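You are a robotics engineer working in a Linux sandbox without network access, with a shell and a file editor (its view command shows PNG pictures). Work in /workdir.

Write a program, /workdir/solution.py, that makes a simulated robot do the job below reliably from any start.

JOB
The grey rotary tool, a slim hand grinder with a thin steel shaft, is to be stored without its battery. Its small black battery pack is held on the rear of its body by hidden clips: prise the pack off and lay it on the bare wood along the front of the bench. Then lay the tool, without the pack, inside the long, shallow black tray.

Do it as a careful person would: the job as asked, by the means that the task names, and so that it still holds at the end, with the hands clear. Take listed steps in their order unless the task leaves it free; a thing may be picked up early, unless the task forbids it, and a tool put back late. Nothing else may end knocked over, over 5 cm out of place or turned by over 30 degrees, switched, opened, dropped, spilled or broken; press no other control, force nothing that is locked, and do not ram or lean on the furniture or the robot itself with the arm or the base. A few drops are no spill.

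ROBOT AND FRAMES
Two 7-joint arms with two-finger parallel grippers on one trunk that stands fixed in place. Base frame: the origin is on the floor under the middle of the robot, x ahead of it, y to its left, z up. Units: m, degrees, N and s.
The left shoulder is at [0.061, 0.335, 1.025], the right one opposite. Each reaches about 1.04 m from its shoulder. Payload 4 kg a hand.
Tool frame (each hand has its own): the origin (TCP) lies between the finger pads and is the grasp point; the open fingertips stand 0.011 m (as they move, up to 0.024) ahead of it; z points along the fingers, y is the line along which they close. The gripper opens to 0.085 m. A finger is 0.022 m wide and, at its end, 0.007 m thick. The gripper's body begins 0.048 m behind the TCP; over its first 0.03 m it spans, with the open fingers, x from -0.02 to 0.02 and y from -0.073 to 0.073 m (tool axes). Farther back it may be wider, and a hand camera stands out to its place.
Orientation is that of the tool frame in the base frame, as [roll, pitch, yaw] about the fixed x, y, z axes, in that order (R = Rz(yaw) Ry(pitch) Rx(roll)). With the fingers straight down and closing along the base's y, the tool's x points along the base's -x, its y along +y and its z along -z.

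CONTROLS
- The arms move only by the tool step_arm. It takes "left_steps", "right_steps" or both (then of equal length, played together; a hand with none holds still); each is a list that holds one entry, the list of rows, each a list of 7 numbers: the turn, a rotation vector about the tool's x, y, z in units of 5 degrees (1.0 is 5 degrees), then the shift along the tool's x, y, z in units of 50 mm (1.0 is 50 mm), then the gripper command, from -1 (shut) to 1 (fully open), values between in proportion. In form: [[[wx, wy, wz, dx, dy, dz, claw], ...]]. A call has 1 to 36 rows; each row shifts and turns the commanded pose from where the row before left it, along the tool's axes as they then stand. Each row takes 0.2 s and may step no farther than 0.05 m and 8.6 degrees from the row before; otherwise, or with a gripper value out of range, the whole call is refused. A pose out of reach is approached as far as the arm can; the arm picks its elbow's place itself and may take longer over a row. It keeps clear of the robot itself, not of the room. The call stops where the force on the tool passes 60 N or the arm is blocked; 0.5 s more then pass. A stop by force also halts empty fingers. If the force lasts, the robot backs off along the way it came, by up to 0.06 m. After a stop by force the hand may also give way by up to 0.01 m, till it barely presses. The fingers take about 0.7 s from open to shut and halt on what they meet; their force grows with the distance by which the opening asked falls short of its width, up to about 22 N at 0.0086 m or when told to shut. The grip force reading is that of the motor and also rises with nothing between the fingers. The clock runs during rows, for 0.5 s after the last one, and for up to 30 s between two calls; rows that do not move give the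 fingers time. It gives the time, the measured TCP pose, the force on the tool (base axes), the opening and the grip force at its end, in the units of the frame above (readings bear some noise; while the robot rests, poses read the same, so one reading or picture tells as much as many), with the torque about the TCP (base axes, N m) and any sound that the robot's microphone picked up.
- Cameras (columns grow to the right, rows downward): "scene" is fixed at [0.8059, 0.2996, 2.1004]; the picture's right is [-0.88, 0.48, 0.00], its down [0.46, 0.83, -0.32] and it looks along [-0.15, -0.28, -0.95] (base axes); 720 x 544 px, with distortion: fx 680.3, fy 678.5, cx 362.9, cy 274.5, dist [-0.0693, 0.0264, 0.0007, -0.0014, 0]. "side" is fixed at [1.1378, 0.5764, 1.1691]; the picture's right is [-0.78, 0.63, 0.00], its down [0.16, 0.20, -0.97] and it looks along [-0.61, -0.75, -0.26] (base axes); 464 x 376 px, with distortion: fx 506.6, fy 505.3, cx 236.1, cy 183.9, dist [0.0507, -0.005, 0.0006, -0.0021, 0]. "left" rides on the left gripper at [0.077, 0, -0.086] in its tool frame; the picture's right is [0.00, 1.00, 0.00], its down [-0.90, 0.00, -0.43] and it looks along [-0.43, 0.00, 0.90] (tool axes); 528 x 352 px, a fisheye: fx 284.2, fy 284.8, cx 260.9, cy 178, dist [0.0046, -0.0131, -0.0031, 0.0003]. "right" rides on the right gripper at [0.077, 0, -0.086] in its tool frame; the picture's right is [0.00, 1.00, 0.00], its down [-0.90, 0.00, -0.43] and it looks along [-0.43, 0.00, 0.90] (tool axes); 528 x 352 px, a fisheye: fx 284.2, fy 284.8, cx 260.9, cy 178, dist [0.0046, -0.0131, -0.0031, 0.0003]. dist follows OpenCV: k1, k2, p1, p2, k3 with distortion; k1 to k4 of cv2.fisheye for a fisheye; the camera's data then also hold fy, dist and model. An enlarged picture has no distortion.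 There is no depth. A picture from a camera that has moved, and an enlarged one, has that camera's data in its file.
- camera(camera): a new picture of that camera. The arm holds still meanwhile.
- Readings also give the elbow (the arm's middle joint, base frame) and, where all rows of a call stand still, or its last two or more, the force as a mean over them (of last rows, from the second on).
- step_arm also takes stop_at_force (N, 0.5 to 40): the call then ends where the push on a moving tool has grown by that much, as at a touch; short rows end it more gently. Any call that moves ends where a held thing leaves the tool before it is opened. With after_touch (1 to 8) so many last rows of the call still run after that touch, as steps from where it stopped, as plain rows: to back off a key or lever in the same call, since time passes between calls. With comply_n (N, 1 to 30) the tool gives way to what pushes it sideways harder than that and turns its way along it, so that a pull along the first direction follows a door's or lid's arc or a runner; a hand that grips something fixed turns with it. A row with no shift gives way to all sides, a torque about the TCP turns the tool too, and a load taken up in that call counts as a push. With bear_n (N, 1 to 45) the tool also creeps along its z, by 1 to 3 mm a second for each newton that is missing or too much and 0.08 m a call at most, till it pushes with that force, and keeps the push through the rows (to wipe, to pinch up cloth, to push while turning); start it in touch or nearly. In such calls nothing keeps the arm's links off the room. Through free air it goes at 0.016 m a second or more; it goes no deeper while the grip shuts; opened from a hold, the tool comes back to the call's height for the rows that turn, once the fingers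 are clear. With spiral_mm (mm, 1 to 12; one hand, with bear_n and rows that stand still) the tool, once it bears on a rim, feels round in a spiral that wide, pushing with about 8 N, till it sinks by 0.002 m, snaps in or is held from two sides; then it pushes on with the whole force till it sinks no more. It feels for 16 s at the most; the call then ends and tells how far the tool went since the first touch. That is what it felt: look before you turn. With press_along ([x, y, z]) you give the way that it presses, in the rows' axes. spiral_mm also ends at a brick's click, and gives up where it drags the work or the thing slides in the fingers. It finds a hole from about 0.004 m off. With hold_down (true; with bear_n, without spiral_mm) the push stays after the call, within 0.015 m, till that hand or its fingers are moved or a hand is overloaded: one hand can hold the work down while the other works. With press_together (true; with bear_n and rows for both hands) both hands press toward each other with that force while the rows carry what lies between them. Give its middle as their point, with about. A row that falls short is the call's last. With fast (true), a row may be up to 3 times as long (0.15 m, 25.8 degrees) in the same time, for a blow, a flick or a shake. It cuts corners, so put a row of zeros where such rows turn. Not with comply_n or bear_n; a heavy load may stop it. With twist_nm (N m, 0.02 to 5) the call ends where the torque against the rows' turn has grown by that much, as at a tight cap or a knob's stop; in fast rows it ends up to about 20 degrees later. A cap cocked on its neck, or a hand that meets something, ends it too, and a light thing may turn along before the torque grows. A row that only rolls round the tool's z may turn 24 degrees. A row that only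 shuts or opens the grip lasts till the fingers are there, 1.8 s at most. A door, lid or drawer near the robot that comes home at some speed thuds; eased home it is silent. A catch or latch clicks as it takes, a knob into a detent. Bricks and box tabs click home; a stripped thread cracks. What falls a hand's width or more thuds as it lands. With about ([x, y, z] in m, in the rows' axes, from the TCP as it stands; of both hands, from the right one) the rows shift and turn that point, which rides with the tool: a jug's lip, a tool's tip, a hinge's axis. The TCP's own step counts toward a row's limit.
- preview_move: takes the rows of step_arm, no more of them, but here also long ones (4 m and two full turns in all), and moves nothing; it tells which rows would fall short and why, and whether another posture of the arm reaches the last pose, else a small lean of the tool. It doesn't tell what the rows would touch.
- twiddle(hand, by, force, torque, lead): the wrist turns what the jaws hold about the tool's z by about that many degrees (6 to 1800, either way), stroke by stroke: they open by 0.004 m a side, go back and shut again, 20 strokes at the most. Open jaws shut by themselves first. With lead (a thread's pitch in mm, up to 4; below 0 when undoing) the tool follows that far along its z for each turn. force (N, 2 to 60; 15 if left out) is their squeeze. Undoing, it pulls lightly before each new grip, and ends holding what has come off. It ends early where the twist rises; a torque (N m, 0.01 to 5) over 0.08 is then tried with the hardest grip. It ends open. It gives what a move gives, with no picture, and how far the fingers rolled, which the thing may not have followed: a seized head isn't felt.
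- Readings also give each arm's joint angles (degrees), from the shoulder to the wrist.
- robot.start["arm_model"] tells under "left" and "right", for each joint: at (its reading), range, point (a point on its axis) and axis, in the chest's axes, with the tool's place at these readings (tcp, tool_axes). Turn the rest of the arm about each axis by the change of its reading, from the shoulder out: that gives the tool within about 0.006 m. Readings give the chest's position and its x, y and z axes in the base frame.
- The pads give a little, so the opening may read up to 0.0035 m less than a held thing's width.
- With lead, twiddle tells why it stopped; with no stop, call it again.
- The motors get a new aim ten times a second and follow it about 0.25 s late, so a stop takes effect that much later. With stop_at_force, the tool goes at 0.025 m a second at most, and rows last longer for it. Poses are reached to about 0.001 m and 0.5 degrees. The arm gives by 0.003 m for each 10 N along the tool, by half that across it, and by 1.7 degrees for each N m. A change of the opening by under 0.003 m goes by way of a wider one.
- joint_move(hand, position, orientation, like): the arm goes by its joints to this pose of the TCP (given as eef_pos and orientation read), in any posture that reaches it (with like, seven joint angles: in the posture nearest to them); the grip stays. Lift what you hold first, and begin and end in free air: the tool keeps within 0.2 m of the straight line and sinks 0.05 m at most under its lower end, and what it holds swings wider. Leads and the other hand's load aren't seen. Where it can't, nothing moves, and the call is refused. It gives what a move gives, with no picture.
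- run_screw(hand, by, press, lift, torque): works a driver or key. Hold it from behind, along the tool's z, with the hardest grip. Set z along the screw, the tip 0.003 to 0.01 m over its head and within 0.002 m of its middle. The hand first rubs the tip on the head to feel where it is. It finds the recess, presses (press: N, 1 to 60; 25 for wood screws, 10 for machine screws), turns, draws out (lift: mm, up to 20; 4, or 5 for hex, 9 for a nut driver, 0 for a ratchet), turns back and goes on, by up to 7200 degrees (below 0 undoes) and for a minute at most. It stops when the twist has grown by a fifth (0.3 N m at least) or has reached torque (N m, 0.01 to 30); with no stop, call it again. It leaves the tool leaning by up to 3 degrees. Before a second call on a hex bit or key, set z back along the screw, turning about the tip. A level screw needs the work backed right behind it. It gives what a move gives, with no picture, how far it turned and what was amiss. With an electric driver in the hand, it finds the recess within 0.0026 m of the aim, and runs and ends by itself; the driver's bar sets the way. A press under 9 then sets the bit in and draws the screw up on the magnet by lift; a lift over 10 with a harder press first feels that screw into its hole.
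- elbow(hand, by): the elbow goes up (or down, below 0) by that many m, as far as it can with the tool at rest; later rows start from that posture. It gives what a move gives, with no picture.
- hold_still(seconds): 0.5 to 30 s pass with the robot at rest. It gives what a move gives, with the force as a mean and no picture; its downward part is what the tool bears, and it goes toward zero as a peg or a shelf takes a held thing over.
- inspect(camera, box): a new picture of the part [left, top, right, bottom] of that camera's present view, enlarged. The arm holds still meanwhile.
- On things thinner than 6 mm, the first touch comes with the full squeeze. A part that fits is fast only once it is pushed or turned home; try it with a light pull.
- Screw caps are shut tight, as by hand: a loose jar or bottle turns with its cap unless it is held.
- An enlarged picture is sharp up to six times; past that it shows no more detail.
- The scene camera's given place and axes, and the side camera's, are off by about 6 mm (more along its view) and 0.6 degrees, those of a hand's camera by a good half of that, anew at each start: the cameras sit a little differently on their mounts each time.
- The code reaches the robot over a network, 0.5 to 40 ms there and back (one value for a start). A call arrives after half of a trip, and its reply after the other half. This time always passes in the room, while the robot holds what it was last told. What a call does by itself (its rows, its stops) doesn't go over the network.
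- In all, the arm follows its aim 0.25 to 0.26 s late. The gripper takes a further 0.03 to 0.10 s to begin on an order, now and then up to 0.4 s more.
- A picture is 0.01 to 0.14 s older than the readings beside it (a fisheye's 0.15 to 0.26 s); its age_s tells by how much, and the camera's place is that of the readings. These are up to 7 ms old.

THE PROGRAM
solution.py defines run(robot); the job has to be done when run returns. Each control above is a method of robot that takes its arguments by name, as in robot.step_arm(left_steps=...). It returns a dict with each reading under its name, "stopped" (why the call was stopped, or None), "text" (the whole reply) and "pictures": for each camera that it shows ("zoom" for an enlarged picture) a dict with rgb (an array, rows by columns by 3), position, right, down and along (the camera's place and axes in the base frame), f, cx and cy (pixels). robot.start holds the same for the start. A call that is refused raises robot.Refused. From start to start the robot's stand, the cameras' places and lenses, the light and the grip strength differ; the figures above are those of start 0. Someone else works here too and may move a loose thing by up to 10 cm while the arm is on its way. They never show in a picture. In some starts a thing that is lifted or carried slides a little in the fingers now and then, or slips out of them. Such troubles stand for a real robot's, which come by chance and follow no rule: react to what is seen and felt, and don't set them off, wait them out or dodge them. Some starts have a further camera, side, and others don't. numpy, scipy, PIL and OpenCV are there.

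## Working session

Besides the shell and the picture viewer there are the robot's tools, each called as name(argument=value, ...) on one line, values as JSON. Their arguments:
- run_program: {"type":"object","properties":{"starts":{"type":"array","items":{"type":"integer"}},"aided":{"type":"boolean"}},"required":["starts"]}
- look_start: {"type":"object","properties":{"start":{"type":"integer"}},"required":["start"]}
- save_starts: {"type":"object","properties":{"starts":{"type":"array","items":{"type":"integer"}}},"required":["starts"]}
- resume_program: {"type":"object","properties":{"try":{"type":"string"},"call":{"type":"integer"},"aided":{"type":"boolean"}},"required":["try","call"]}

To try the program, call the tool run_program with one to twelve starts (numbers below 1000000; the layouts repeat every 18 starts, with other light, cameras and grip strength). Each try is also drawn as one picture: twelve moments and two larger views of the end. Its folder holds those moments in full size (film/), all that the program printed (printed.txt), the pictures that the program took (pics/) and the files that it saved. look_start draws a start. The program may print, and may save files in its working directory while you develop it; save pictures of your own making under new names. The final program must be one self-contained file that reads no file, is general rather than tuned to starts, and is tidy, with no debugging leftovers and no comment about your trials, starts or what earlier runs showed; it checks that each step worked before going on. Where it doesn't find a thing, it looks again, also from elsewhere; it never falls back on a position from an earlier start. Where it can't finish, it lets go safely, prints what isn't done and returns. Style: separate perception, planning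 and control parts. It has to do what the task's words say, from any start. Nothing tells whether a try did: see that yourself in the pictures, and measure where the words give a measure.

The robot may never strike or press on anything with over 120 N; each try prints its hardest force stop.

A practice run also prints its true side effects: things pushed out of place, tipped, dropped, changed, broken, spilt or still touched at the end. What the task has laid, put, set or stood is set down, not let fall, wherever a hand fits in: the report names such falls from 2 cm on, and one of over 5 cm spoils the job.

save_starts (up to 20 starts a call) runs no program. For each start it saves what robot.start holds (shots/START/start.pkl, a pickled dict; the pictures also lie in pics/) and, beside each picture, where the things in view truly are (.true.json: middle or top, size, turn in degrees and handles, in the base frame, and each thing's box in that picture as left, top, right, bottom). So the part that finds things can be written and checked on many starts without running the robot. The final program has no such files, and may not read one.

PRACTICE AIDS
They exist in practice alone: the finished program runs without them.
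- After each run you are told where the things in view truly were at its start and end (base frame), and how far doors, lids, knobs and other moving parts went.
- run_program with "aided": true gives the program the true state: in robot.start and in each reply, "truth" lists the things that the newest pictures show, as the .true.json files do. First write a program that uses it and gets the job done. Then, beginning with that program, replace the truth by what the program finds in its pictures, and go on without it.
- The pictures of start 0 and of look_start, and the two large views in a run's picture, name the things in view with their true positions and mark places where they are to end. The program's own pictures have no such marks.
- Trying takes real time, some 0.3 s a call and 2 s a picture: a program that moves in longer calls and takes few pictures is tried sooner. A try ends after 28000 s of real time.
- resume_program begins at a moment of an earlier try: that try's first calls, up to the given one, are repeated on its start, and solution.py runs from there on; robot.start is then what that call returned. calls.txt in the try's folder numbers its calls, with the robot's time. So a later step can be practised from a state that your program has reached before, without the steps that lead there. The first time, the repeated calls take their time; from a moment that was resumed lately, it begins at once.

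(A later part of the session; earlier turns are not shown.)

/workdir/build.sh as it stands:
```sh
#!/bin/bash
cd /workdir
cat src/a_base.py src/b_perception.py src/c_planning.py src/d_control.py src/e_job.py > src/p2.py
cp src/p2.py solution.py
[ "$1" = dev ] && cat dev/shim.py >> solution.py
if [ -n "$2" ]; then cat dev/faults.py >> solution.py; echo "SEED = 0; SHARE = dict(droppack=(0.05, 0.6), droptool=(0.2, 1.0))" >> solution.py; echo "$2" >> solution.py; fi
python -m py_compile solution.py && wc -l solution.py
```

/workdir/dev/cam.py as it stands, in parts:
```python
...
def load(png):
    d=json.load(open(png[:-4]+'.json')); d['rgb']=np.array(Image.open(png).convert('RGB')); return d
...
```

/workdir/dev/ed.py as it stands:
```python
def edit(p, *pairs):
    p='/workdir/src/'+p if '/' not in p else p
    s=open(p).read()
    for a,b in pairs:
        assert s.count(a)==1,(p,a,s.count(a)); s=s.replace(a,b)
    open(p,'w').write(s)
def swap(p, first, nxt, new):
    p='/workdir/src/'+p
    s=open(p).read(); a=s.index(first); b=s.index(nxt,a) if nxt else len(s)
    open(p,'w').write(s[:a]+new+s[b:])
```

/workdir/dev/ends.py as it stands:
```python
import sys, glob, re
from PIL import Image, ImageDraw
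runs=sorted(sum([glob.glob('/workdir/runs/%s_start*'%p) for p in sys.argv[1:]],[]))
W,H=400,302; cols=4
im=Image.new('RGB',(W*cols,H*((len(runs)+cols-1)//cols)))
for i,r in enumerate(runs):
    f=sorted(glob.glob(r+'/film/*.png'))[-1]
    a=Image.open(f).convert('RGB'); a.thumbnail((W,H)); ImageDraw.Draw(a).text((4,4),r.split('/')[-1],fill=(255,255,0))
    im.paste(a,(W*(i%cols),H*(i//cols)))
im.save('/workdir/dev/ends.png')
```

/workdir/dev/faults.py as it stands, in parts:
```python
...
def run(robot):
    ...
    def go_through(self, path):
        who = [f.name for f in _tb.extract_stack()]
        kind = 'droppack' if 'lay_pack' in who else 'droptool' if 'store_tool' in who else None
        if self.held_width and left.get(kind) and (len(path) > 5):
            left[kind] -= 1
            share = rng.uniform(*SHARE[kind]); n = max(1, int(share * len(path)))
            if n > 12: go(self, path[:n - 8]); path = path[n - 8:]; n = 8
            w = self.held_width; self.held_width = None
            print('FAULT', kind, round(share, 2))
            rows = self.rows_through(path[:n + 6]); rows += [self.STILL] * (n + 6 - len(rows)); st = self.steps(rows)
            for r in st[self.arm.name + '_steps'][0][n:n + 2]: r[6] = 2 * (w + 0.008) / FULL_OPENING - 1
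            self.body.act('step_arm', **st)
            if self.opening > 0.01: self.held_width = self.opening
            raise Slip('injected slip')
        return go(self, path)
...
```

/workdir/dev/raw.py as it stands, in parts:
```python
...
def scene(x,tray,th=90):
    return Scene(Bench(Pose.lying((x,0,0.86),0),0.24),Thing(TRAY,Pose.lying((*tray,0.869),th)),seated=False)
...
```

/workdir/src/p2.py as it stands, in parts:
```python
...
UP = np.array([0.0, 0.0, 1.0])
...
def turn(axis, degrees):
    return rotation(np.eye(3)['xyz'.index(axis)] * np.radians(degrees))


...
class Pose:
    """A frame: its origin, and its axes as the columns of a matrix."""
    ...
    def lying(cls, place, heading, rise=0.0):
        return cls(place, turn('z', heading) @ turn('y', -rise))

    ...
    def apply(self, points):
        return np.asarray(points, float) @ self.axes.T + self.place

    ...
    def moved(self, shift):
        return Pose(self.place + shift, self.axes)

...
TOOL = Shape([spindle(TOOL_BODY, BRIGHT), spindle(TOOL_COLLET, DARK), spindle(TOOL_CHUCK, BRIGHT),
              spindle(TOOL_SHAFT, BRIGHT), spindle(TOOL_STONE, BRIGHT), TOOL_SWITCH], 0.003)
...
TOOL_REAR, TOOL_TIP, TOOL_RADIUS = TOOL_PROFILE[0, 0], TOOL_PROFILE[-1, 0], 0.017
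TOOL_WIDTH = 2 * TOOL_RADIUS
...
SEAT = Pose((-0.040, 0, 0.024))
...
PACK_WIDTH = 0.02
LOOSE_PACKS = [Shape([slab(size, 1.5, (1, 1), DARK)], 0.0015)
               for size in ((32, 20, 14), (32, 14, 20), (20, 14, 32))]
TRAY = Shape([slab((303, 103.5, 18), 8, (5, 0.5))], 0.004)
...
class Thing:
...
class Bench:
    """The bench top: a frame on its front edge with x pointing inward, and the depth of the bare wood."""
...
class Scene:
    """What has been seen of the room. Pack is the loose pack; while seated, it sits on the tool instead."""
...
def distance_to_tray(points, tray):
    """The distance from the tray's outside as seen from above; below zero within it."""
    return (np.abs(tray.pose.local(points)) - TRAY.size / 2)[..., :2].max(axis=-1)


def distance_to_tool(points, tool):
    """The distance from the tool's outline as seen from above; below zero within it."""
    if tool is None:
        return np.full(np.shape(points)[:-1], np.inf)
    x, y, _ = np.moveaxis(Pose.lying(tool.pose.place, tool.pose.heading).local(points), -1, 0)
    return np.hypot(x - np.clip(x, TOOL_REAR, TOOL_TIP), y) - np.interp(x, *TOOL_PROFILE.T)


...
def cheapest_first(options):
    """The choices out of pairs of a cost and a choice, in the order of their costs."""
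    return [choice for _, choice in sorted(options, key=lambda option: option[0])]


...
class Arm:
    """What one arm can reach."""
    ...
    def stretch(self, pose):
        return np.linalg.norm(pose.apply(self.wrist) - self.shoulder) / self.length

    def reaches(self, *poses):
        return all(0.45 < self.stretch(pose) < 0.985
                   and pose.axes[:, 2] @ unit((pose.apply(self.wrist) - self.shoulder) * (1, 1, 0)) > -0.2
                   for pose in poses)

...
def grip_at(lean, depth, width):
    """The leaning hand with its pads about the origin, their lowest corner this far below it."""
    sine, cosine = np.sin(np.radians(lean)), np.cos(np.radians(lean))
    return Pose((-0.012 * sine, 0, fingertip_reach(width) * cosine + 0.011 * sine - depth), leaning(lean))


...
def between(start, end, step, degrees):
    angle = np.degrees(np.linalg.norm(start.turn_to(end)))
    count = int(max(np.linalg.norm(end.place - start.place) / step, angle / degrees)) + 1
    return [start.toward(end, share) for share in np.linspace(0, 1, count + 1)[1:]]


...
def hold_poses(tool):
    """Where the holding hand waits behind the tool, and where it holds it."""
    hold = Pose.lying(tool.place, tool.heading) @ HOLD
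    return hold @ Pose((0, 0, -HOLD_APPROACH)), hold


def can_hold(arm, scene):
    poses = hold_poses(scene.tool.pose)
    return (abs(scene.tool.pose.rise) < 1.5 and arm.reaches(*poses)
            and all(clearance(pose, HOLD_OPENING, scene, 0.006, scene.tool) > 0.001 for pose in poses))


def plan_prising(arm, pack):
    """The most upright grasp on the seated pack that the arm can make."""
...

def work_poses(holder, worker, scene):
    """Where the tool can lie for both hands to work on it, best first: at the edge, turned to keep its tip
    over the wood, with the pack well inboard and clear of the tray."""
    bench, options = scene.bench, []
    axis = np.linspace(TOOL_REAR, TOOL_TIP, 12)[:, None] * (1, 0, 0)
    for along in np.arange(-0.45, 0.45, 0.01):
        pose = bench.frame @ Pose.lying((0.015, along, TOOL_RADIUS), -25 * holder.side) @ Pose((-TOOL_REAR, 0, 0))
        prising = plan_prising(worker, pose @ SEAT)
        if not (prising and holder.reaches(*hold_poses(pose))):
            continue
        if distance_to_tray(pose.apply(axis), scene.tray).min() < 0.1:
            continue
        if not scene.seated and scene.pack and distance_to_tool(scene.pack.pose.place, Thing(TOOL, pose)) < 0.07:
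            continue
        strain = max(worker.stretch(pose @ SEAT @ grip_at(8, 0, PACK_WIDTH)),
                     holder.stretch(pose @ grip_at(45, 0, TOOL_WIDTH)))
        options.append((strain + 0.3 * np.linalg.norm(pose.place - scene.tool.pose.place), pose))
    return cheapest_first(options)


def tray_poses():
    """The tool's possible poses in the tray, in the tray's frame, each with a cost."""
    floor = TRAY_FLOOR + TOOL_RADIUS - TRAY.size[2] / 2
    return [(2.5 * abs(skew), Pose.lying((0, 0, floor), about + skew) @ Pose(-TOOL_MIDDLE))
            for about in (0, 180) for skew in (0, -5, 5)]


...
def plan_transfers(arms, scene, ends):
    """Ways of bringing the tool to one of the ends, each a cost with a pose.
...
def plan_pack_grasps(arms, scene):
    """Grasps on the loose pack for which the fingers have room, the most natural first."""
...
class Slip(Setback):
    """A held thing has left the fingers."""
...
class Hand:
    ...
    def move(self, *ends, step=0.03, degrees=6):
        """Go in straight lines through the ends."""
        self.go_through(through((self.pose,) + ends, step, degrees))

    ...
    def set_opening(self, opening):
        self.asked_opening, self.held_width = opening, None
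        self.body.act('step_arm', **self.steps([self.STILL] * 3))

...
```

```bash
cd /workdir; python dev/ends.py 023; grep -v "^ *preview" runs/023_start42/log.txt | cut -c1-215 | sed -n 44,150p
```

```text
Setback: injected slip.
  56.3 carry_out/let_go/release r [0.7521, -0.2864, 0.9495] F [1.0, -0.7, 0.6] w 0.0002 j [1, 55, -15, 38, 17, 81, -36] 
  57.3 carry_out/let_go/feel_toward l [0.7203, -0.1916, 0.8819] F [-0.7, 0.0, 0.9] w 0.0341 j [46, 60, 1, 81, 145, 35, 22] ["stopped in row 1 (left hand): the force on the tool changed by as much as was asked; the c
  58.7 let_go/release/set_opening l [0.7203, -0.1916, 0.8819] F [-0.01, 0.19, 0.09] w 0.0494 j [46, 60, 1, 81, 145, 35, 22] 
  60.2 carry_out/let_go/release l [0.6608, -0.1644, 0.9053] F [1.1, 0.6, 0.7] w 0.0494 j [47, 53, -1, 95, 146, 42, 19] 
  62.5 park/travel/untwist l [0.6621, -0.1624, 1.0535] F [0.0, 0.3, -0.3] w 0.0852 j [52, 38, 7, 92, 130, 25, 35] 
  63.5 park/travel/untwist l [0.6608, -0.1654, 1.0558] F [0.0, 1.0, -0.7] w 0.0852 j [53, 38, 8, 91, 129, 25, 36] 
  71.6 park/travel/untwist l [0.3939, 0.3945, 1.1243] F [-0.4, 0.4, -0.3] w 0.0852 j [-12, -7, 2, 100, -3, 72, 15] 
  72.6 bring/park/travel l [0.3933, 0.3942, 1.1256] F [0.3, -0.3, 0.0] w 0.0852 j [-12, -8, 2, 101, -4, 72, 15] 
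  74.0 look_at/bring/travel r [0.7868, -0.222, 1.0269] F [-0.2, 0.7, 0.9] w 0.0849 j [12, 49, -9, 41, 25, 72, -46] 
  pic 8 right look_at/view/view tool [0.775, -0.217, 0.877] 155/0 pack [0.745, -0.235, 0.87] 141/90 tray [0.8, 0.1, 0.869] -90/0
     find_tool [ 0.7728 -0.2141  0.8778] h -24.1 rise 0.0 rate 0.70 ERR [1.5 1.2 0.8] 0.9 0.8s
     find_seated_pack None 0.0s
  76.4 look_at/bring/travel r [0.7235, -0.2896, 1.0249] F [0.1, 0.2, -0.3] w 0.0849 j [-8, 34, -22, 71, 20, 52, -16] 
  pic 9 right look_at/view/view tool [0.775, -0.217, 0.877] 155/0 pack [0.745, -0.235, 0.87] 141/90 tray [0.8, 0.1, 0.869] -90/0
     find_loose_pack [ 0.7485 -0.2319  0.8678] h 151.6 rise 0.0 rate 0.64 ERR [ 3.5  3.1 -2.2] 10.6 size [32. 20. 14.] 0.8s
  78.5 look_at/bring/travel r [0.7162, -0.2328, 1.0171] F [0.3, -0.6, 0.8] w 0.0849 j [-1, 35, -20, 71, 21, 52, -23] 
  pic 10 right look_at/view/view tool [0.775, -0.217, 0.877] 155/0 pack [0.745, -0.235, 0.87] 141/90 tray [0.8, 0.1, 0.869] -90/0
     find_loose_pack [ 0.7471 -0.2347  0.8708] h 141.2 rise 0.0 rate 0.69 ERR [2.1 0.3 0.8] 0.2 size [32. 14. 20.] 0.9s
     plan_pack_grasps (0, []) 0.1s
  81.2 look_at/bring/travel r [0.7887, -0.2209, 1.027] F [0.3, 1.0, -0.3] w 0.0849 j [12, 48, -8, 42, 24, 71, -45] 
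  pic 11 right look_at/view/view tool [0.775, -0.217, 0.877] 155/0 pack [0.745, -0.235, 0.87] 141/90 tray [0.8, 0.1, 0.869] -90/0
     find_tool [ 0.7724 -0.2157  0.8778] h -24.4 rise 0.0 rate 0.68 ERR [ 1.1 -0.3  0.8] 0.6 0.8s
  88.3 hold_tool/reach_behind_tool/travel l [0.6604, -0.1642, 0.907] F [-0.8, -1.5, -0.3] w 0.0683 j [53, 53, 8, 95, -33, -39, -168] 
  pic 12 right track_tool/view/view tool [0.775, -0.217, 0.877] 155/0 pack [0.745, -0.235, 0.87] 141/90 tray [0.8, 0.1, 0.869] -90/0
     find_tool [ 0.7725 -0.2154  0.8778] h -24.3 rise 0.0 rate 0.69 ERR [ 1.1 -0.1  0.8] 0.7 0.8s
  92.6 pick_up_pack/hold_tool/feel_toward l [0.7198, -0.1904, 0.8823] F [-0.3, -0.7, 0.4] w 0.0683 j [44, 60, -2, 81, -36, -36, -156] 
  pic 13 right track_tool/view/view tool [0.775, -0.217, 0.877] 155/0 pack [0.745, -0.235, 0.87] 141/90 tray [0.8, 0.1, 0.869] -90/0
     find_tool [ 0.7724 -0.2152  0.8778] h -24.3 rise 0.0 rate 0.63 ERR [1.  0.2 0.8] 0.7 0.8s
  95.2 hold_tool/shut_on/set_opening l [0.7197, -0.1906, 0.8818] F [0.17, -0.09, 0.22] w 0.0338 j [44, 60, -2, 81, -35, -36, -156] 
  98.2 pick_up_pack/hold_tool/move l [0.7202, -0.3222, 0.8823] F [-0.2, 1.6, 0.7] w 0.0338 j [55, 71, 5, 52, -73, -26, -124] 
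  99.9 look_at/bring/travel r [0.7882, -0.3516, 1.0274] F [0.1, 0.7, 0.1] w 0.0849 j [-1, 45, -11, 49, 23, 65, -36] 
  pic 14 right look_at/view/view tool [0.776, -0.348, 0.877] 155/0 pack [0.746, -0.361, 0.87] 155/90 tray [0.8, 0.1, 0.869] -90/0
     find_tool [ 0.7734 -0.3464  0.8778] h -25.0 rise 0.0 rate 0.61 ERR [ 1.  -0.1  0.8] 0.0 0.8s
Setback: the pack lay too close to the tool to be picked up.
 101.8 carry_out/let_go/feel_toward l [0.7204, -0.322, 0.8819] F [0.0, 0.5, 0.5] w 0.0338 j [55, 71, 5, 52, -72, -26, -126] ["stopped in row 1 (left hand): the force on the tool changed by as much as was asked; the 
 103.2 let_go/release/set_opening l [0.7204, -0.322, 0.8821] F [-0.06, -0.17, 0.15] w 0.0496 j [55, 71, 4, 52, -72, -26, -124] 
 104.7 carry_out/let_go/release l [0.6606, -0.294, 0.9068] F [-0.4, 0.1, 0.6] w 0.0496 j [58, 62, 3, 70, -61, -32, -139] 
 106.2 park/travel/untwist l [0.6601, -0.2951, 1.0563] F [0.0, 0.3, 0.4] w 0.085 j [57, 50, 2, 66, -88, -28, -106] 
 107.4 park/travel/untwist l [0.6297, -0.2611, 1.0548] F [0.1, -0.1, -0.2] w 0.085 j [59, 44, 4, 78, -77, -28, -120] 
 114.9 park/travel/untwist l [0.3936, 0.3938, 1.1252] F [-0.2, -0.3, 0.6] w 0.085 j [-13, -7, 1, 101, -4, 72, 15] 
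 115.9 bring/park/travel l [0.3937, 0.3937, 1.1251] F [0.1, -0.4, -0.3] w 0.085 j [-13, -7, 1, 101, -3, 72, 15] 
 116.8 look_at/bring/travel r [0.7882, -0.3534, 1.0271] F [0.1, -0.3, 0.2] w 0.0849 j [-1, 45, -11, 49, 23, 65, -36] 
  pic 15 right look_at/view/view tool [0.776, -0.348, 0.877] 155/0 pack [0.746, -0.361, 0.87] 155/90 tray [0.8, 0.1, 0.869] -90/0
     find_tool [ 0.7735 -0.3468  0.8778] h -25.0 rise 0.0 rate 0.69 ERR [ 1.2 -0.5  0.8] -0.0 0.8s
     find_seated_pack None 0.0s
 119.5 look_at/bring/travel r [0.7148, -0.235, 1.0197] F [-0.1, -0.9, -0.7] w 0.0849 j [-1, 34, -20, 72, 21, 52, -23] 
  pic 16 right look_at/view/view tool [0.776, -0.348, 0.877] 155/0 pack [0.746, -0.361, 0.87] 155/90 tray [0.8, 0.1, 0.869] -90/0
     find_loose_pack None 0.9s
 123.2 places_to_search/park/travel r [0.3864, -0.3946, 1.1237] F [-0.2, -0.3, 0.7] w 0.0849 j [-31, -8, -13, 101, -7, 72, 19] 
  pic 17 scene places_to_search/overhead/view tool [0.776, -0.348, 0.877] 155/0 pack [0.746, -0.361, 0.87] 155/90 tray [0.8, 0.1, 0.869] -90/0
     find_loose_pack [ 0.751  -0.3608  0.8708] h 155.1 rise 0.0 rate 0.63 ERR [5.  0.2 0.8] 0.1 size [32. 14. 20.] 1.0s
 126.9 look_at/bring/travel r [0.7198, -0.3612, 1.0207] F [0.0, 0.2, -0.9] w 0.0849 j [-14, 34, -18, 72, 12, 50, -5] 
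  pic 18 right look_at/view/view tool [0.776, -0.348, 0.877] 155/0 pack [0.746, -0.361, 0.87] 155/90 tray [0.8, 0.1, 0.869] -90/0
     find_loose_pack [ 0.7483 -0.3609  0.8708] h 154.7 rise 0.0 rate 0.76 ERR [2.3 0.1 0.8] -0.3 size [32. 14. 20.] 0.9s
     plan_pack_grasps (0, []) 0.1s
 129.6 look_at/bring/travel r [0.7878, -0.3542, 1.0273] F [-0.2, 0.1, -0.8] w 0.0849 j [1, 45, -4, 49, 17, 65, -33] 
  pic 19 right look_at/view/view tool [0.776, -0.348, 0.877] 155/0 pack [0.746, -0.361, 0.87] 155/90 tray [0.8, 0.1, 0.869] -90/0
     find_tool [ 0.7736 -0.3462  0.8778] h -25.1 rise 0.0 rate 0.68 ERR [1.3 0.1 0.8] -0.1 0.9s
 137.5 hold_tool/reach_behind_tool/travel l [0.6594, -0.2935, 0.9076] F [0.1, -0.1, -0.9] w 0.0686 j [76, 68, 44, 72, -53, -11, -176] 
  pic 20 right track_tool/view/view tool [0.776, -0.348, 0.877] 155/0 pack [0.746, -0.361, 0.87] 155/90 tray [0.8, 0.1, 0.869] -90/0
     find_tool [ 0.7735 -0.3468  0.8778] h -25.1 rise 0.0 rate 0.68 ERR [ 1.1 -0.5  0.8] -0.1 0.9s
 142.8 pick_up_pack/hold_tool/feel_toward l [0.7195, -0.3224, 0.8815] F [-0.4, -0.1, 0.7] w 0.0686 j [75, 84, 68, 54, -76, 7, -175] 
  pic 21 right track_tool/view/view tool [0.776, -0.348, 0.877] 155/0 pack [0.746, -0.361, 0.87] 155/90 tray [0.8, 0.1, 0.869] -90/0
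     find_tool [ 0.7735 -0.3468  0.8778] h -25.1 rise 0.0 rate 0.60 ERR [ 1.1 -0.5  0.8] -0.1 0.8s
 145.2 hold_tool/shut_on/set_opening l [0.7196, -0.3223, 0.8818] F [0.0, 0.21, 0.19] w 0.0337 j [75, 84, 68, 54, -76, 7, -175] 
 148.2 pick_up_pack/hold_tool/move l [0.719, -0.2011, 0.8818] F [-0.8, 0.5, 0.5] w 0.0337 j [49, 61, 6, 80, -35, -32, -162] 
 149.8 look_at/bring/travel r [0.788, -0.2316, 1.0271] F [0.1, 0.3, -0.1] w 0.0849 j [14, 48, -2, 42, 18, 71, -42] 
  pic 22 right look_at/view/view tool [0.775, -0.228, 0.877] 155/0 pack [0.746, -0.361, 0.87] 155/90 tray [0.8, 0.1, 0.869] -90/0
     find_tool [ 0.7727 -0.2251  0.8778] h -24.6 rise 0.0 rate 0.65 ERR [1.3 1.3 0.8] 0.4 0.8s
Setback: the pack lay too close to the tool to be picked up.
 151.7 carry_out/let_go/feel_toward l [0.719, -0.2014, 0.8818] F [-0.4, -0.1, 1.4] w 0.0337 j [49, 61, 6, 80, -35, -32, -162] ["stopped in row 1 (left hand): the force on the tool changed by as much as was asked; th
 153.0 let_go/release/set_opening l [0.719, -0.2014, 0.8818] F [0.1, -0.23, 0.15] w 0.0483 j [49, 61, 6, 80, -35, -32, -162] 
 154.6 carry_out/let_go/release l [0.6604, -0.1736, 0.9056] F [-0.2, 1.0, 0.4] w 0.0483 j [46, 54, -4, 94, -35, -42, -158] 
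 156.1 park/travel/untwist l [0.6597, -0.1742, 1.0561] F [0.1, 0.8, 0.5] w 0.0851 j [52, 38, 5, 90, -54, -25, -140] 
 157.1 park/travel/untwist l [0.6599, -0.173, 1.055] F [-0.4, -0.3, 0.1] w 0.0851 j [51, 38, 5, 90, -54, -25, -140] 
 165.6 park/travel/untwist l [0.3933, 0.3937, 1.1249] F [-1.1, -0.2, -0.5] w 0.0851 j [-12, -7, 2, 101, -3, 72, 14] 
 166.6 bring/park/travel l [0.3943, 0.3948, 1.1248] F [-1.2, -0.6, 0.2] w 0.0851 j [-12, -7, 3, 100, -4, 72, 15] 
  pic 23 right look_at/view/view tool [0.775, -0.228, 0.877] 155/0 pack [0.746, -0.361, 0.87] 155/90 tray [0.8, 0.1, 0.869] -90/0
     find_tool [ 0.773  -0.2264  0.8778] h -24.9 rise 0.0 rate 0.70 ERR [ 1.7 -0.1  0.8] 0.1 0.9s
     find_seated_pack None 0.0s
 169.3 look_at/bring/travel r [0.7152, -0.3608, 1.0213] F [0.8, 0.8, -0.3] w 0.0849 j [-14, 33, -18, 73, 13, 50, -5] 
  pic 24 right look_at/view/view tool [0.775, -0.228, 0.877] 155/0 pack [0.746, -0.361, 0.87] 155/90 tray [0.8, 0.1, 0.869] -90/0
     find_loose_pack [ 0.7476 -0.3601  0.8708] h 154.7 rise 0.0 rate 0.75 ERR [1.6 0.9 0.8] -0.3 size [32. 14. 20.] 1.1s
     plan_pack_grasps (52, [('right', np.float64(0.034), [0.0025, -0.0, 0.0184], [-0.21, 0.0, -0.98]), ('right', np.float64(0.034), [0.0, 0.0, 0.0166], [0.0, 0.0, -1.0])]) 0.1s
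 173.3 hover/bring/travel r [0.7482, -0.3595, 0.9411] F [0.1, 0.1, 0.6] w 0.0343 j [-4, 64, -9, 19, 8, 97, -24] 
  pic 25 right pick_up_pack/view/view tool [0.775, -0.228, 0.877] 155/0 pack [0.746, -0.361, 0.87] 155/90 tray [0.8, 0.1, 0.869] -90/0
     find_loose_pack [ 0.748  -0.362   0.8708] h 155.2 rise 0.0 rate 0.79 ERR [ 2.  -1.   0.8] 0.2 size [32. 14. 20.] 1.2s
 175.5 pick_up_pack/take/move r [0.7488, -0.3623, 0.9412] F [0.1, -0.5, -0.4] w 0.0343 j [-4, 64, -9, 19, 8, 97, -24] 
 178.4 pick_up_pack/take/feel_toward r [0.7473, -0.3621, 0.8871] F [0.8, 0.6, -0.3] w 0.0343 j [-5, 63, -9, 31, 8, 86, -25] 
 179.9 take/shut_on/set_opening r [0.7473, -0.3621, 0.8873] F [0.21, -0.25, 0.24] w 0.014 j [-5, 63, -9, 31, 8, 86, -25] 
 181.5 pick_up_pack/lay_pack/move r [0.7401, -0.4207, 0.8949] F [0.2, 0.3, -0.6] w 0.014 j [-10, 63, -9, 31, 8, 87, -20] 
 182.7 lay_pack/set_down/feel_toward r [0.7405, -0.4207, 0.8872] F [-0.4, -0.3, -0.5] w 0.014 j [-10, 63, -9, 32, 8, 86, -20] ["stopped in row 1 (right hand): the force on the tool changed by as much as was asked; t
 184.1 lay_pack/release/set_opening r [0.7405, -0.4207, 0.8871] F [-0.03, 0.09, -0.04] w 0.0287 j [-10, 63, -9, 32, 8, 86, -20] 
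 185.6 pick_up_pack/lay_pack/release r [0.7412, -0.4204, 0.9417] F [0.1, 0.3, 0.2] w 0.0287 j [-9, 63, -9, 20, 8, 96, -20] 
  pic 26 right lay_pack/view/view tool [0.775, -0.228, 0.877] 155/0 pack [0.739, -0.42, 0.87] 154/90 tray [0.8, 0.1, 0.869] -90/0
     find_loose_pack [ 0.741  -0.421   0.8708] h 154.7 rise 0.0 rate 0.82 ERR [ 2.  -1.   0.8] 0.7 size [32. 14. 20.] 1.0s
 189.8 bring/park/travel r [0.3858, -0.3958, 1.1254] F [0.5, 0.2, 0.0] w 0.0848 j [-30, -8, -12, 101, -6, 73, 19] 
 194.4 look_at/bring/travel l [0.743, -0.2139, 1.0076] F [-0.3, -0.3, 0.2] w 0.0851 j [40, 56, -8, 41, 29, 42, -32] 
  pic 27 left look_at/calibrate/calibrate tool [0.775, -0.228, 0.877] 155/0 pack [0.739, -0.42, 0.87] 154/90 tray [0.8, 0.1, 0.869] -90/0
     camera_offset [-5.56213523e-06  1.15715205e-03  3.41846039e-03] 0.1s
  pic 28 left look_at/view/view tool [0.775, -0.228, 0.877] 155/0 pack [0.739, -0.42, 0.87] 154/90 tray [0.8, 0.1, 0.869] -90/0
     find_tool [ 0.7721 -0.2257  0.8778] h -25.0 rise 0.0 rate 0.70 ERR [0.7 0.6 0.8] -0.0 0.9s
 197.9 look_at/bring/travel l [0.7701, 0.1008, 1.0201] F [0.0, -0.3, -0.6] w 0.0851 j [18, 47, -10, 45, 19, 65, -28] 
  pic 29 left look_at/view/view tool [0.775, -0.228, 0.877] 155/0 pack [0.739, -0.42, 0.87] 154/90 tray [0.8, 0.1, 0.869] -90/0
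     find_tray [0.8006 0.1007 0.8698] h 89.9 rise 0.0 rate 0.76 ERR [0.6 0.7 0.8] -0.1 0.4s
     plan_transfers (4, [('right', 0.066, [-0.0065, 0.0, 0.015], [0.71, 0.0, -0.71], [0.796, 0.051, 0.882], [-0.28, 0.0, 0.96], 90), ('left', 0.066, [-0.0065, 0.0, 0.015], [0.71, 0.0, -0.71], [0.798, 0.15, 0.882], [
```

View /workdir/dev/ends.png

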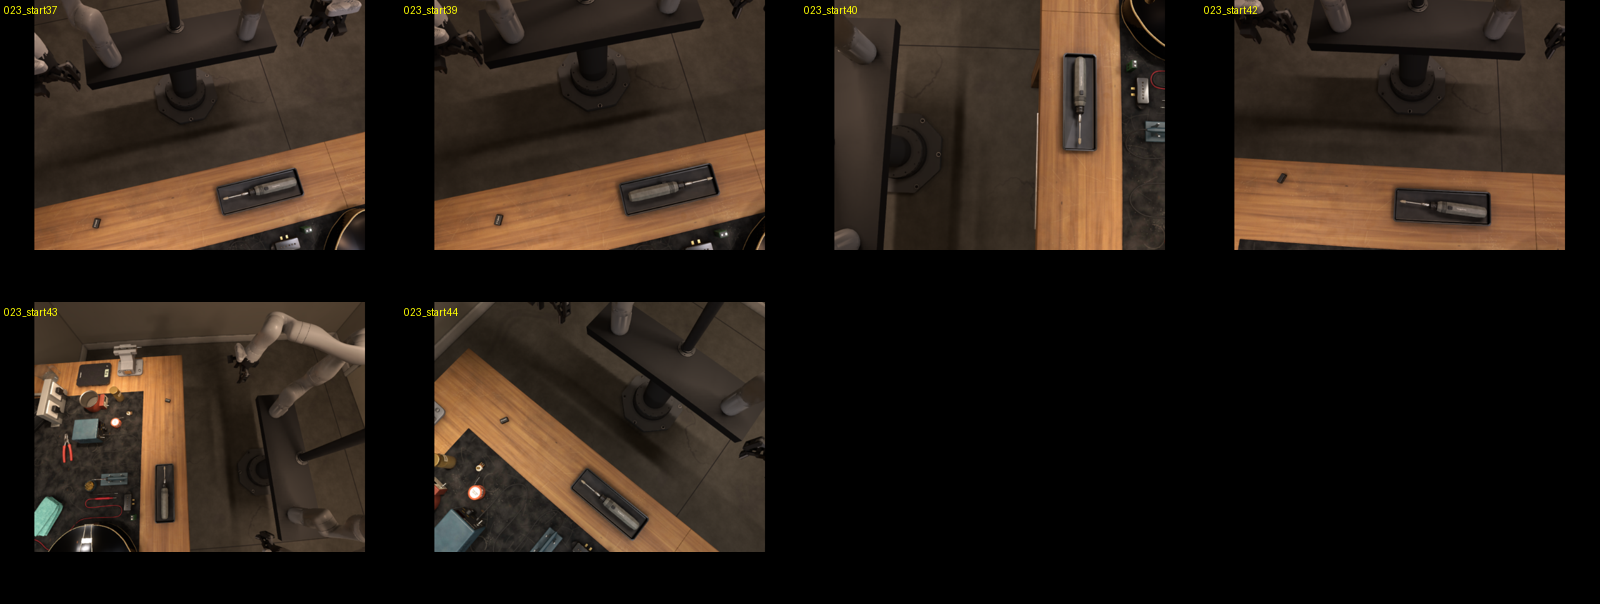

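```bash
cd /workdir; cat > /tmp/e3.py <<'E'
import sys; sys.path.insert(0,'/workdir/dev')
from ed import *
swap('c_planning.py','def work_poses(','def tray_poses(','''def gaps_to_pack(end, scene):
    """How near the tool comes to the loose pack at each stage of being slid to the end pose."""
    if scene.seated or scene.pack is None:
        return [np.inf]
    poses = [scene.tool.pose] + between(scene.tool.pose, end, 0.01, 5)
    return [distance_to_tool(scene.pack.pose.place, Thing(TOOL, pose)) for pose in poses]


def work_poses(holder, worker, scene):
    """Where the tool can lie for both hands to work on it, best first: at the edge, turned to keep its tip
    over the wood, with its seat well inboard, and clear of the tray and of a loose pack."""
    bench, options = scene.bench, []
    axis = np.linspace(TOOL_REAR, TOOL_TIP, 12)[:, None] * (1, 0, 0)
    for along in np.arange(-0.45, 0.45, 0.01):
        pose = bench.frame @ Pose.lying((0.015, along, TOOL_RADIUS), -25 * holder.side) @ Pose((-TOOL_REAR, 0, 0))
        if not (plan_prising(worker, pose @ SEAT) and holder.reaches(*hold_poses(pose))):
            continue
        room, gaps = distance_to_tray(pose.apply(axis), scene.tray).min(), gaps_to_pack(pose, scene)
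        if room < (0.1 if scene.seated else 0.06) or gaps[-1] < 0.06:
            continue
        pushes_pack = min(gaps) < min(gaps[0], 0.03) - 0.002
        strain = max(worker.stretch(pose @ SEAT @ grip_at(8, 0, PACK_WIDTH)),
                     holder.stretch(pose @ grip_at(45, 0, TOOL_WIDTH)))
        cost = strain + 0.3 * np.linalg.norm(pose.place - scene.tool.pose.place) - 5 * min(room, 0.1) + pushes_pack
        options.append((cost, pose))
    return cheapest_first(options)


''')
E
python /tmp/e3.py && ./build.sh && python - <<'E'
import sys, pickle, numpy as np
sys.path.insert(0,'/workdir/src')
from p2 import *
st=pickle.load(open('shots/0/start.pkl','rb'))
arms=[Arm(n,st) for n in('left','right')]
for tray,tool in (((0.8,0.1),(0.772,-0.215)),((0.8,0.15),(0.772,-0.215)),((0.75,0.15),(0.722,-0.215))):
  for off in ((-0.025,-0.02),(-0.005,0.03),(0.02,-0.04),(-0.06,-0.0)):
    b=Bench(Pose((tray[0]-0.12,0,0.86)),0.24)
    sc=Scene(b,Thing(TRAY,Pose.lying((*tray,0.869),90)),Thing(TOOL,Pose.lying((*tool,0.877),-25)),Thing(LOOSE_PACKS[0],Pose.lying((tool[0]+off[0],tool[1]+off[1],0.867),-25)),False)
    w=work_poses(*arms,sc); g0=len(plan_pack_grasps(arms,sc)); ch=can_hold(arms[0],sc)
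    g=gaps_to_pack(w[0],sc); sc.tool=Thing(TOOL,w[0])
    ends=[(c,sc.tray.pose@p) for c,p in tray_poses()]
    print(tray,off,g0,ch,w[0].place.round(3),np.round([g[0],min(g),g[-1]],3),can_hold(arms[0],sc),len(plan_pack_grasps(arms,sc)),len(plan_transfers(arms,sc,ends)))
E
grep -n "tool has moved" -B8 runs/023_start42/log.txt | cut -c1-200; grep -n "FAULT droppack" -A30 runs/023_start40/log.txt | cut -c1-200 | grep "pic\|shut"
```

```text
1586 solution.py
(0.8, 0.1) (-0.025, -0.02) 8 True [ 0.772 -0.156  0.877] [0.012 0.012 0.065] True 46 5
(0.8, 0.1) (-0.005, 0.03) 0 True [ 0.772 -0.276  0.877] [0.008 0.008 0.063] True 42 4
(0.8, 0.1) (0.02, -0.04) 2 True [ 0.772 -0.156  0.877] [0.011 0.011 0.066] True 30 5
(0.8, 0.1) (-0.06, -0.0) 2 False [ 0.772 -0.156  0.877] [0.008 0.008 0.062] True 54 5
(0.8, 0.15) (-0.025, -0.02) 8 True [ 0.772 -0.156  0.877] [0.012 0.012 0.065] True 46 4
(0.8, 0.15) (-0.005, 0.03) 0 True [ 0.772 -0.276  0.877] [0.008 0.008 0.063] True 42 3
(0.8, 0.15) (0.02, -0.04) 2 True [ 0.772 -0.156  0.877] [0.011 0.011 0.066] True 30 4
(0.8, 0.15) (-0.06, -0.0) 2 False [ 0.772 -0.156  0.877] [0.008 0.008 0.062] True 54 4
(0.75, 0.15) (-0.025, -0.02) 8 True [ 0.722 -0.156  0.877] [0.012 0.012 0.065] True 54 5
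(0.75, 0.15) (-0.005, 0.03) 2 True [ 0.722 -0.276  0.877] [0.008 0.008 0.063] True 56 4
(0.75, 0.15) (0.02, -0.04) 6 True [ 0.722 -0.156  0.877] [0.011 0.011 0.066] True 54 5
(0.75, 0.15) (-0.06, -0.0) 2 False [ 0.722 -0.156  0.877] [0.008 0.008 0.062] True 60 5
151- 197.9 look_at/bring/travel l [0.7701, 0.1008, 1.0201] F [0.0, -0.3, -0.6] w 0.0851 j [18, 47, -10, 45, 19, 65, -28] 
152-  pic 29 left look_at/view/view tool [0.775, -0.228, 0.877] 155/0 pack [0.739, -0.42, 0.87] 154/90 tray [0.8, 0.1, 0.869] -90/0
153-     find_tray [0.8006 0.1007 0.8698] h 89.9 rise 0.0 rate 0.76 ERR [0.6 0.7 0.8] -0.1 0.4s
154-     plan_transfers (4, [('right', 0.066, [-0.0065, 0.0, 0.015], [0.71, 0.0, -0.71], [0.796, 0.051, 0.882], [-0.28, 0.0, 0.96], 90), ('left', 0.066, [-0.0065, 0.0, 0.015], [0.71, 0.0, -0.71], [0.7
155- 201.9 bring/park/travel l [0.3932, 0.3937, 1.1241] F [-0.4, 0.5, -0.2] w 0.0851 j [-18, -7, -3, 101, -5, 72, 16] 
156- 205.1 hover/bring/travel r [0.7673, -0.2229, 0.9485] F [0.0, -0.7, 0.3] w 0.0661 j [22, 42, 2, 81, 55, 37, -86] 
157-  pic 30 right track_tool/view/view tool [0.819, -0.175, 0.877] 133/0 pack [0.739, -0.42, 0.87] 154/90 tray [0.8, 0.1, 0.869] -90/0
158-     find_tool [ 0.813  -0.1778  0.8778] h -44.7 rise 0.0 rate 0.62 ERR [-3.1 -5.6  0.8] 2.3 1.1s
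159:Setback: the tool has moved.
48-  pic 8 right look_at/view/view tool [0.777, -0.218, 0.877] 154/0 pack [0.75, -0.301, 0.87] -89/90 tray [0.8, 0.15, 0.869] -90/0
52-  pic 9 right look_at/view/view tool [0.777, -0.218, 0.877] 154/0 pack [0.75, -0.301, 0.87] -89/90 tray [0.8, 0.15, 0.869] -90/0
56-  pic 10 right pick_up_pack/view/view tool [0.777, -0.218, 0.877] 154/0 pack [0.75, -0.301, 0.87] -89/90 tray [0.8, 0.15, 0.869] -90/0
58-  68.4 pick_up_pack/take/move r [0.7484, -0.3012, 0.9427] F [-0.2, -0.5, 0.0] w 0.0525 j [-2, 49, -12, 52, 11, 68, -6] 
59-  71.3 pick_up_pack/take/feel_toward r [0.7497, -0.2989, 0.8882] F [-0.3, 0.2, 0.1] w 0.0525 j [-2, 52, -12, 57, 11, 60, -7] 
60-  72.2 pick_up_pack/take/move r [0.7488, -0.3009, 0.8887] F [0.2, 0.1, -0.3] w 0.0525 j [-3, 52, -12, 57, 11, 60, -6] 
61-  73.8 take/shut_on/set_opening r [0.7488, -0.3019, 0.889] F [0.19, -0.05, 0.21] w 0.032 j [-3, 52, -12, 57, 11, 60, -6] 
62-  75.7 pick_up_pack/lay_pack/move r [0.7768, -0.3818, 0.8961] F [0.6, 0.3, -1.4] w 0.032 j [-9, 56, -12, 46, 10, 66, 2] 
65-  79.9 pick_up_pack/lay_pack/release r [0.7719, -0.3807, 0.9433] F [0.2, 0.6, 0.5] w 0.0467 j [-9, 54, -12, 42, 9, 73, 3] 
66-  pic 11 right lay_pack/view/view tool [0.777, -0.218, 0.877] 154/0 pack [0.779, -0.38, 0.87] -89/90 tray [0.8, 0.15, 0.869] -90/0
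```

```bash
cd /workdir; python - <<'E'
import sys; sys.path.insert(0,'/workdir/dev')
from ed import *
edit('/workdir/dev/faults.py',("""        if self.held_width and left.get(kind) and""","""        if self.held_width and kind == 'droppack' and left.get('turnpack'):
            left['turnpack'] -= 1; a = rng.uniform(30, 65) * rng.choice((-1, 1)); print('FAULT turnpack', round(a))
            p = self.pose; go(self, between(p, Pose(p.place, turn('z', a) @ p.axes), 0.02, 6))
            self.set_opening(self.held_width + 0.012); self.move(self.pose.moved(0.03 * UP))
            raise Slip('injected slip')
        if self.held_width and left.get(kind) and"""))
E
./build.sh dev "FAULTS = dict(turnpack=1, droppack=1, droptool=1); SHARE['droptool']=(0.0,0.9); SHARE['droppack']=(0.0,0.25)"
```

```text
1710 solution.py
```

run_program(starts=[45,46,47,54,55,57], aided=true)

```text
start 45: the program ran to its end; ended at 268 s after 176 calls; force stops 0; side effects: none; picture: runs/024_start45/film.png
truly, at the start (base frame, m): rotary tool middle [0.736, -0.15, 0.877], turned 180.0 degrees; bench front strip top [0.805, 0.45, 0.86], turned -90.0 degrees; black tool tray top [0.8, 0.15, 0.863], turned -90.0 degrees; rotary tool battery pack middle [0.692, -0.15, 0.901], turned 180.0 degrees; rotary tool switch middle [0.763, -0.15, 0.897], slid to 0.0 (shut 0.0, open 0.012)
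truly, at the end (base frame, m): rotary tool middle [0.802, 0.197, 0.881], turned 90.0 degrees; bench front strip top [0.805, 0.45, 0.86], turned -90.0 degrees; black tool tray top [0.8, 0.15, 0.863], turned -90.0 degrees
truly, parts that move: rotary tool switch slides from 0 (shut) to 12 (open) mm: 0 at the start, 0 to 0 on the way, 0 at the end; rotary tool spindle turns from 0 (shut) to 360 (open) degrees: 0 at the start, 0 to 0 on the way, -0 at the end; top tool chest drawer slides from 0 (shut) to 375 (open) mm: 0 at the start, 0 to 0 on the way, 0 at the end; spare pot's shaft turns from 0 (shut) to 300 (open) degrees: 0 at the start, 0 to 0 on the way, 0 at the end; soldering station switch turns from -20 (shut) to 20 (open) degrees: -20 at the start, -20 to -20 on the way, -20 at the end; heat dial turns from 0 (shut) to 180 (open) degrees: 0 at the start, 0 to 0 on the way, 0 at the end; second tool chest drawer slides from 0 (shut) to 375 (open) mm: 0 at the start, 0 to 0 on the way, 0 at the end; third tool chest drawer slides from 0 (shut) to 375 (open) mm: 0 at the start, 0 to 0 on the way, 0 at the end
FAULT turnpack 55
Setback: injected slip.
FAULT droppack 0.15
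Setback: injected slip.
FAULT droptool 0.26
Setback: injected slip.
Done: the pack lies on the wood and the tool in the tray.
time 268.3

start 46: the program ran to its end; ended at 230 s after 146 calls; force stops 0; side effects: none; picture: runs/024_start46/film.png
truly, at the start (base frame, m): rotary tool middle [0.686, -0.15, 0.877], turned 180.0 degrees; bench front strip top [0.755, 0.45, 0.86], turned -90.0 degrees; black tool tray top [0.75, 0.15, 0.863], turned -90.0 degrees; rotary tool battery pack middle [0.642, -0.15, 0.901], turned 180.0 degrees; rotary tool switch middle [0.713, -0.15, 0.897], slid to 0.0 (shut 0.0, open 0.012); black tool tray middle [0.75, 0.15, 0.869], turned -90.0 degrees; rotary tool spindle middle [0.815, -0.15, 0.877], turned to 0.0 degrees (shut 0.0, open 360.0)
truly, at the end (base frame, m): 
truly, parts that move: rotary tool switch slides from 0 (shut) to 12 (open) mm: 0 at the start, 0 to 0 on the way, 0 at the end; rotary tool spindle turns from 0 (shut) to 360 (open) degrees: 0 at the start, 0 to 0 on the way, -0 at the end; top tool chest drawer slides from 0 (shut) to 375 (open) mm: 0 at the start, 0 to 0 on the way, 0 at the end; heat dial turns from 0 (shut) to 180 (open) degrees: 0 at the start, 0 to 0 on the way, 0 at the end; spare pot's shaft turns from 0 (shut) to 300 (open) degrees: 0 at the start, 0 to 0 on the way, 0 at the end; soldering station switch turns from -20 (shut) to 20 (open) degrees: -20 at the start, -20 to -20 on the way, -20 at the end; second tool chest drawer slides from 0 (shut) to 375 (open) mm: 0 at the start, 0 to 0 on the way, 0 at the end; third tool chest drawer slides from 0 (shut) to 375 (open) mm: 0 at the start, 0 to 0 on the way, 0 at the end
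FAULT turnpack -44
Setback: injected slip.
FAULT droppack 0.08
Setback: injected slip.
FAULT droptool 0.55
Setback: injected slip.
Done: the pack lies on the wood and the tool in the tray.
time 229.9

start 47: the program ran to its end; ended at 261 s after 162 calls; force stops 0; side effects: none; picture: runs/024_start47/film.png
truly, at the start (base frame, m): rotary tool middle [0.686, -0.15, 0.877], turned 180.0 degrees; bench front strip top [0.755, 0.45, 0.86], turned -90.0 degrees; black tool tray top [0.75, 0.15, 0.863], turned -90.0 degrees; rotary tool battery pack middle [0.642, -0.15, 0.901], turned 180.0 degrees; black tool tray middle [0.75, 0.15, 0.869], turned -90.0 degrees; rotary tool switch middle [0.713, -0.15, 0.897], slid to 0.0 (shut 0.0, open 0.012)
truly, at the end (base frame, m): rotary tool middle [0.752, 0.197, 0.881], turned 90.0 degrees; bench front strip top [0.755, 0.45, 0.86], turned -90.0 degrees; black tool tray top [0.75, 0.15, 0.863], turned -90.0 degrees; rotary tool battery pack middle [0.726, -0.36, 0.867], turned -158.0 degrees
truly, parts that move: rotary tool switch slides from 0 (shut) to 12 (open) mm: 0 at the start, 0 to 0 on the way, 0 at the end; rotary tool spindle turns from 0 (shut) to 360 (open) degrees: 0 at the start, 0 to 0 on the way, 0 at the end; spare pot's shaft turns from 0 (shut) to 300 (open) degrees: 0 at the start, 0 to 0 on the way, 0 at the end; top tool chest drawer slides from 0 (shut) to 375 (open) mm: 0 at the start, 0 to 0 on the way, 0 at the end; soldering station switch turns from -20 (shut) to 20 (open) degrees: -20 at the start, -20 to -20 on the way, -20 at the end; heat dial turns from 0 (shut) to 180 (open) degrees: 0 at the start, 0 to 0 on the way, 0 at the end; second tool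 chest drawer slides from 0 (shut) to 375 (open) mm: 0 at the start, 0 to 0 on the way, 0 at the end; third tool chest drawer slides from 0 (shut) to 375 (open) mm: 0 at the start, 0 to 0 on the way, 0 at the end
FAULT turnpack 54
Setback: injected slip.
FAULT droppack 0.1
Setback: injected slip.
FAULT droptool 0.19
Setback: injected slip.
Done: the pack lies on the wood and the tool in the tray.
time 260.7

start 54: the program ran to its end; ended at 247 s after 152 calls; force stops 0; side effects: none; picture: runs/024_start54/film.png
truly, at the start (base frame, m): rotary tool middle [0.736, -0.2, 0.877], turned 180.0 degrees; bench front strip top [0.805, 0.4, 0.86], turned -90.0 degrees; black tool tray top [0.8, 0.1, 0.863], turned -90.0 degrees; rotary tool battery pack middle [0.692, -0.2, 0.901], turned 180.0 degrees; rotary tool switch middle [0.763, -0.2, 0.897], slid to 0.0 (shut 0.0, open 0.012); black tool tray middle [0.8, 0.1, 0.869], turned -90.0 degrees; rotary tool spindle middle [0.865, -0.2, 0.877], turned to 0.0 degrees (shut 0.0, open 360.0)
truly, at the end (base frame, m): rotary tool middle [0.802, 0.053, 0.881], turned -91.0 degrees; bench front strip top [0.805, 0.4, 0.86], turned -90.0 degrees; black tool tray top [0.8, 0.1, 0.863], turned -90.0 degrees
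truly, parts that move: rotary tool switch slides from 0 (shut) to 12 (open) mm: 0 at the start, 0 to 0 on the way, 0 at the end; rotary tool spindle turns from 0 (shut) to 360 (open) degrees: 0 at the start, 0 to 0 on the way, 0 at the end; top tool chest drawer slides from 0 (shut) to 375 (open) mm: 0 at the start, 0 to 0 on the way, 0 at the end; spare pot's shaft turns from 0 (shut) to 300 (open) degrees: 0 at the start, 0 to 0 on the way, 0 at the end; soldering station switch turns from -20 (shut) to 20 (open) degrees: -20 at the start, -20 to -20 on the way, -20 at the end; heat dial turns from 0 (shut) to 180 (open) degrees: 0 at the start, 0 to 0 on the way, 0 at the end; second tool chest drawer slides from 0 (shut) to 375 (open) mm: 0 at the start, 0 to 0 on the way, 0 at the end; third tool chest drawer slides from 0 (shut) to 375 (open) mm: 0 at the start, 0 to 0 on the way, 0 at the end
FAULT turnpack -62
Setback: injected slip.
FAULT droppack 0.12
Setback: injected slip.
FAULT droptool 0.41
Setback: injected slip.
Done: the pack lies on the wood and the tool in the tray.
time 246.5

start 55: the program ran to its end; ended at 287 s after 185 calls; force stops 0; side effects: none; picture: runs/024_start55/film.png
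truly, at the start (base frame, m): rotary tool middle [0.736, -0.15, 0.877], turned 180.0 degrees; bench front strip top [0.805, 0.45, 0.86], turned -90.0 degrees; black tool tray top [0.8, 0.15, 0.863], turned -90.0 degrees; rotary tool battery pack middle [0.692, -0.15, 0.901], turned 180.0 degrees; rotary tool switch middle [0.763, -0.15, 0.897], slid to 0.0 (shut 0.0, open 0.012); black tool tray middle [0.8, 0.15, 0.869], turned -90.0 degrees
truly, at the end (base frame, m): rotary tool middle [0.802, 0.195, 0.881], turned 90.0 degrees; bench front strip top [0.805, 0.45, 0.86], turned -90.0 degrees; black tool tray top [0.8, 0.15, 0.863], turned -90.0 degrees
truly, parts that move: rotary tool switch slides from 0 (shut) to 12 (open) mm: 0 at the start, 0 to 0.1 on the way, 0 at the end; rotary tool spindle turns from 0 (shut) to 360 (open) degrees: 0 at the start, 0 to 0 on the way, -0 at the end; top tool chest drawer slides from 0 (shut) to 375 (open) mm: 0 at the start, 0 to 0 on the way, 0 at the end; heat dial turns from 0 (shut) to 180 (open) degrees: 0 at the start, 0 to 0 on the way, 0 at the end; spare pot's shaft turns from 0 (shut) to 300 (open) degrees: 0 at the start, 0 to 0 on the way, 0 at the end; soldering station switch turns from -20 (shut) to 20 (open) degrees: -20 at the start, -20 to -20 on the way, -20 at the end; second tool chest drawer slides from 0 (shut) to 375 (open) mm: 0 at the start, 0 to 0 on the way, 0 at the end; third tool chest drawer slides from 0 (shut) to 375 (open) mm: 0 at the start, 0 to 0 on the way, 0 at the end
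FAULT turnpack -39
Setback: injected slip.
FAULT droppack 0.1
Setback: injected slip.
FAULT droptool 0.34
Setback: injected slip.
Setback: what the left hand held has slipped.
Setback: what the left hand held has slipped.
Done: the pack lies on the wood and the tool in the tray.
time 287.4

start 57: the program ran to its end; ended at 396 s after 235 calls; force stops 0; side effects: none; picture: runs/024_start57/film.png
truly, at the start (base frame, m): rotary tool middle [0.736, -0.2, 0.877], turned 180.0 degrees; bench front strip top [0.805, 0.4, 0.86], turned -90.0 degrees; black tool tray top [0.8, 0.1, 0.863], turned -90.0 degrees; rotary tool battery pack middle [0.692, -0.2, 0.901], turned 180.0 degrees; black tool tray middle [0.8, 0.1, 0.869], turned -90.0 degrees
truly, at the end (base frame, m): rotary tool middle [0.802, 0.053, 0.881], turned -89.0 degrees; bench front strip top [0.805, 0.4, 0.86], turned -90.0 degrees; black tool tray top [0.8, 0.1, 0.863], turned -90.0 degrees
truly, parts that move: rotary tool switch slides from 0 (shut) to 12 (open) mm: 0 at the start, 0 to 0 on the way, 0 at the end; rotary tool spindle turns from 0 (shut) to 360 (open) degrees: 0 at the start, -0.4 to 0 on the way, -0.4 at the end; top tool chest drawer slides from 0 (shut) to 375 (open) mm: 0 at the start, 0 to 0 on the way, 0 at the end; heat dial turns from 0 (shut) to 180 (open) degrees: 0 at the start, 0 to 0 on the way, 0 at the end; spare pot's shaft turns from 0 (shut) to 300 (open) degrees: 0 at the start, 0 to 0 on the way, 0 at the end; soldering station switch turns from -20 (shut) to 20 (open) degrees: -20 at the start, -20 to -20 on the way, -20 at the end; second tool chest drawer slides from 0 (shut) to 375 (open) mm: 0 at the start, 0 to 0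 on the way, 0 at the end; third tool chest drawer slides from 0 (shut) to 375 (open) mm: 0 at the start, 0 to 0 on the way, 0 at the end
FAULT turnpack -64
Setback: injected slip.
FAULT droppack 0.1
Setback: injected slip.
FAULT droptool 0.31
Setback: injected slip.
Setback: what the right hand held has slipped.
Setback: what the right hand held has slipped.
Setback: what the right hand held has slipped.
Done: the pack lies on the wood and the tool in the tray.
time 395.7
```

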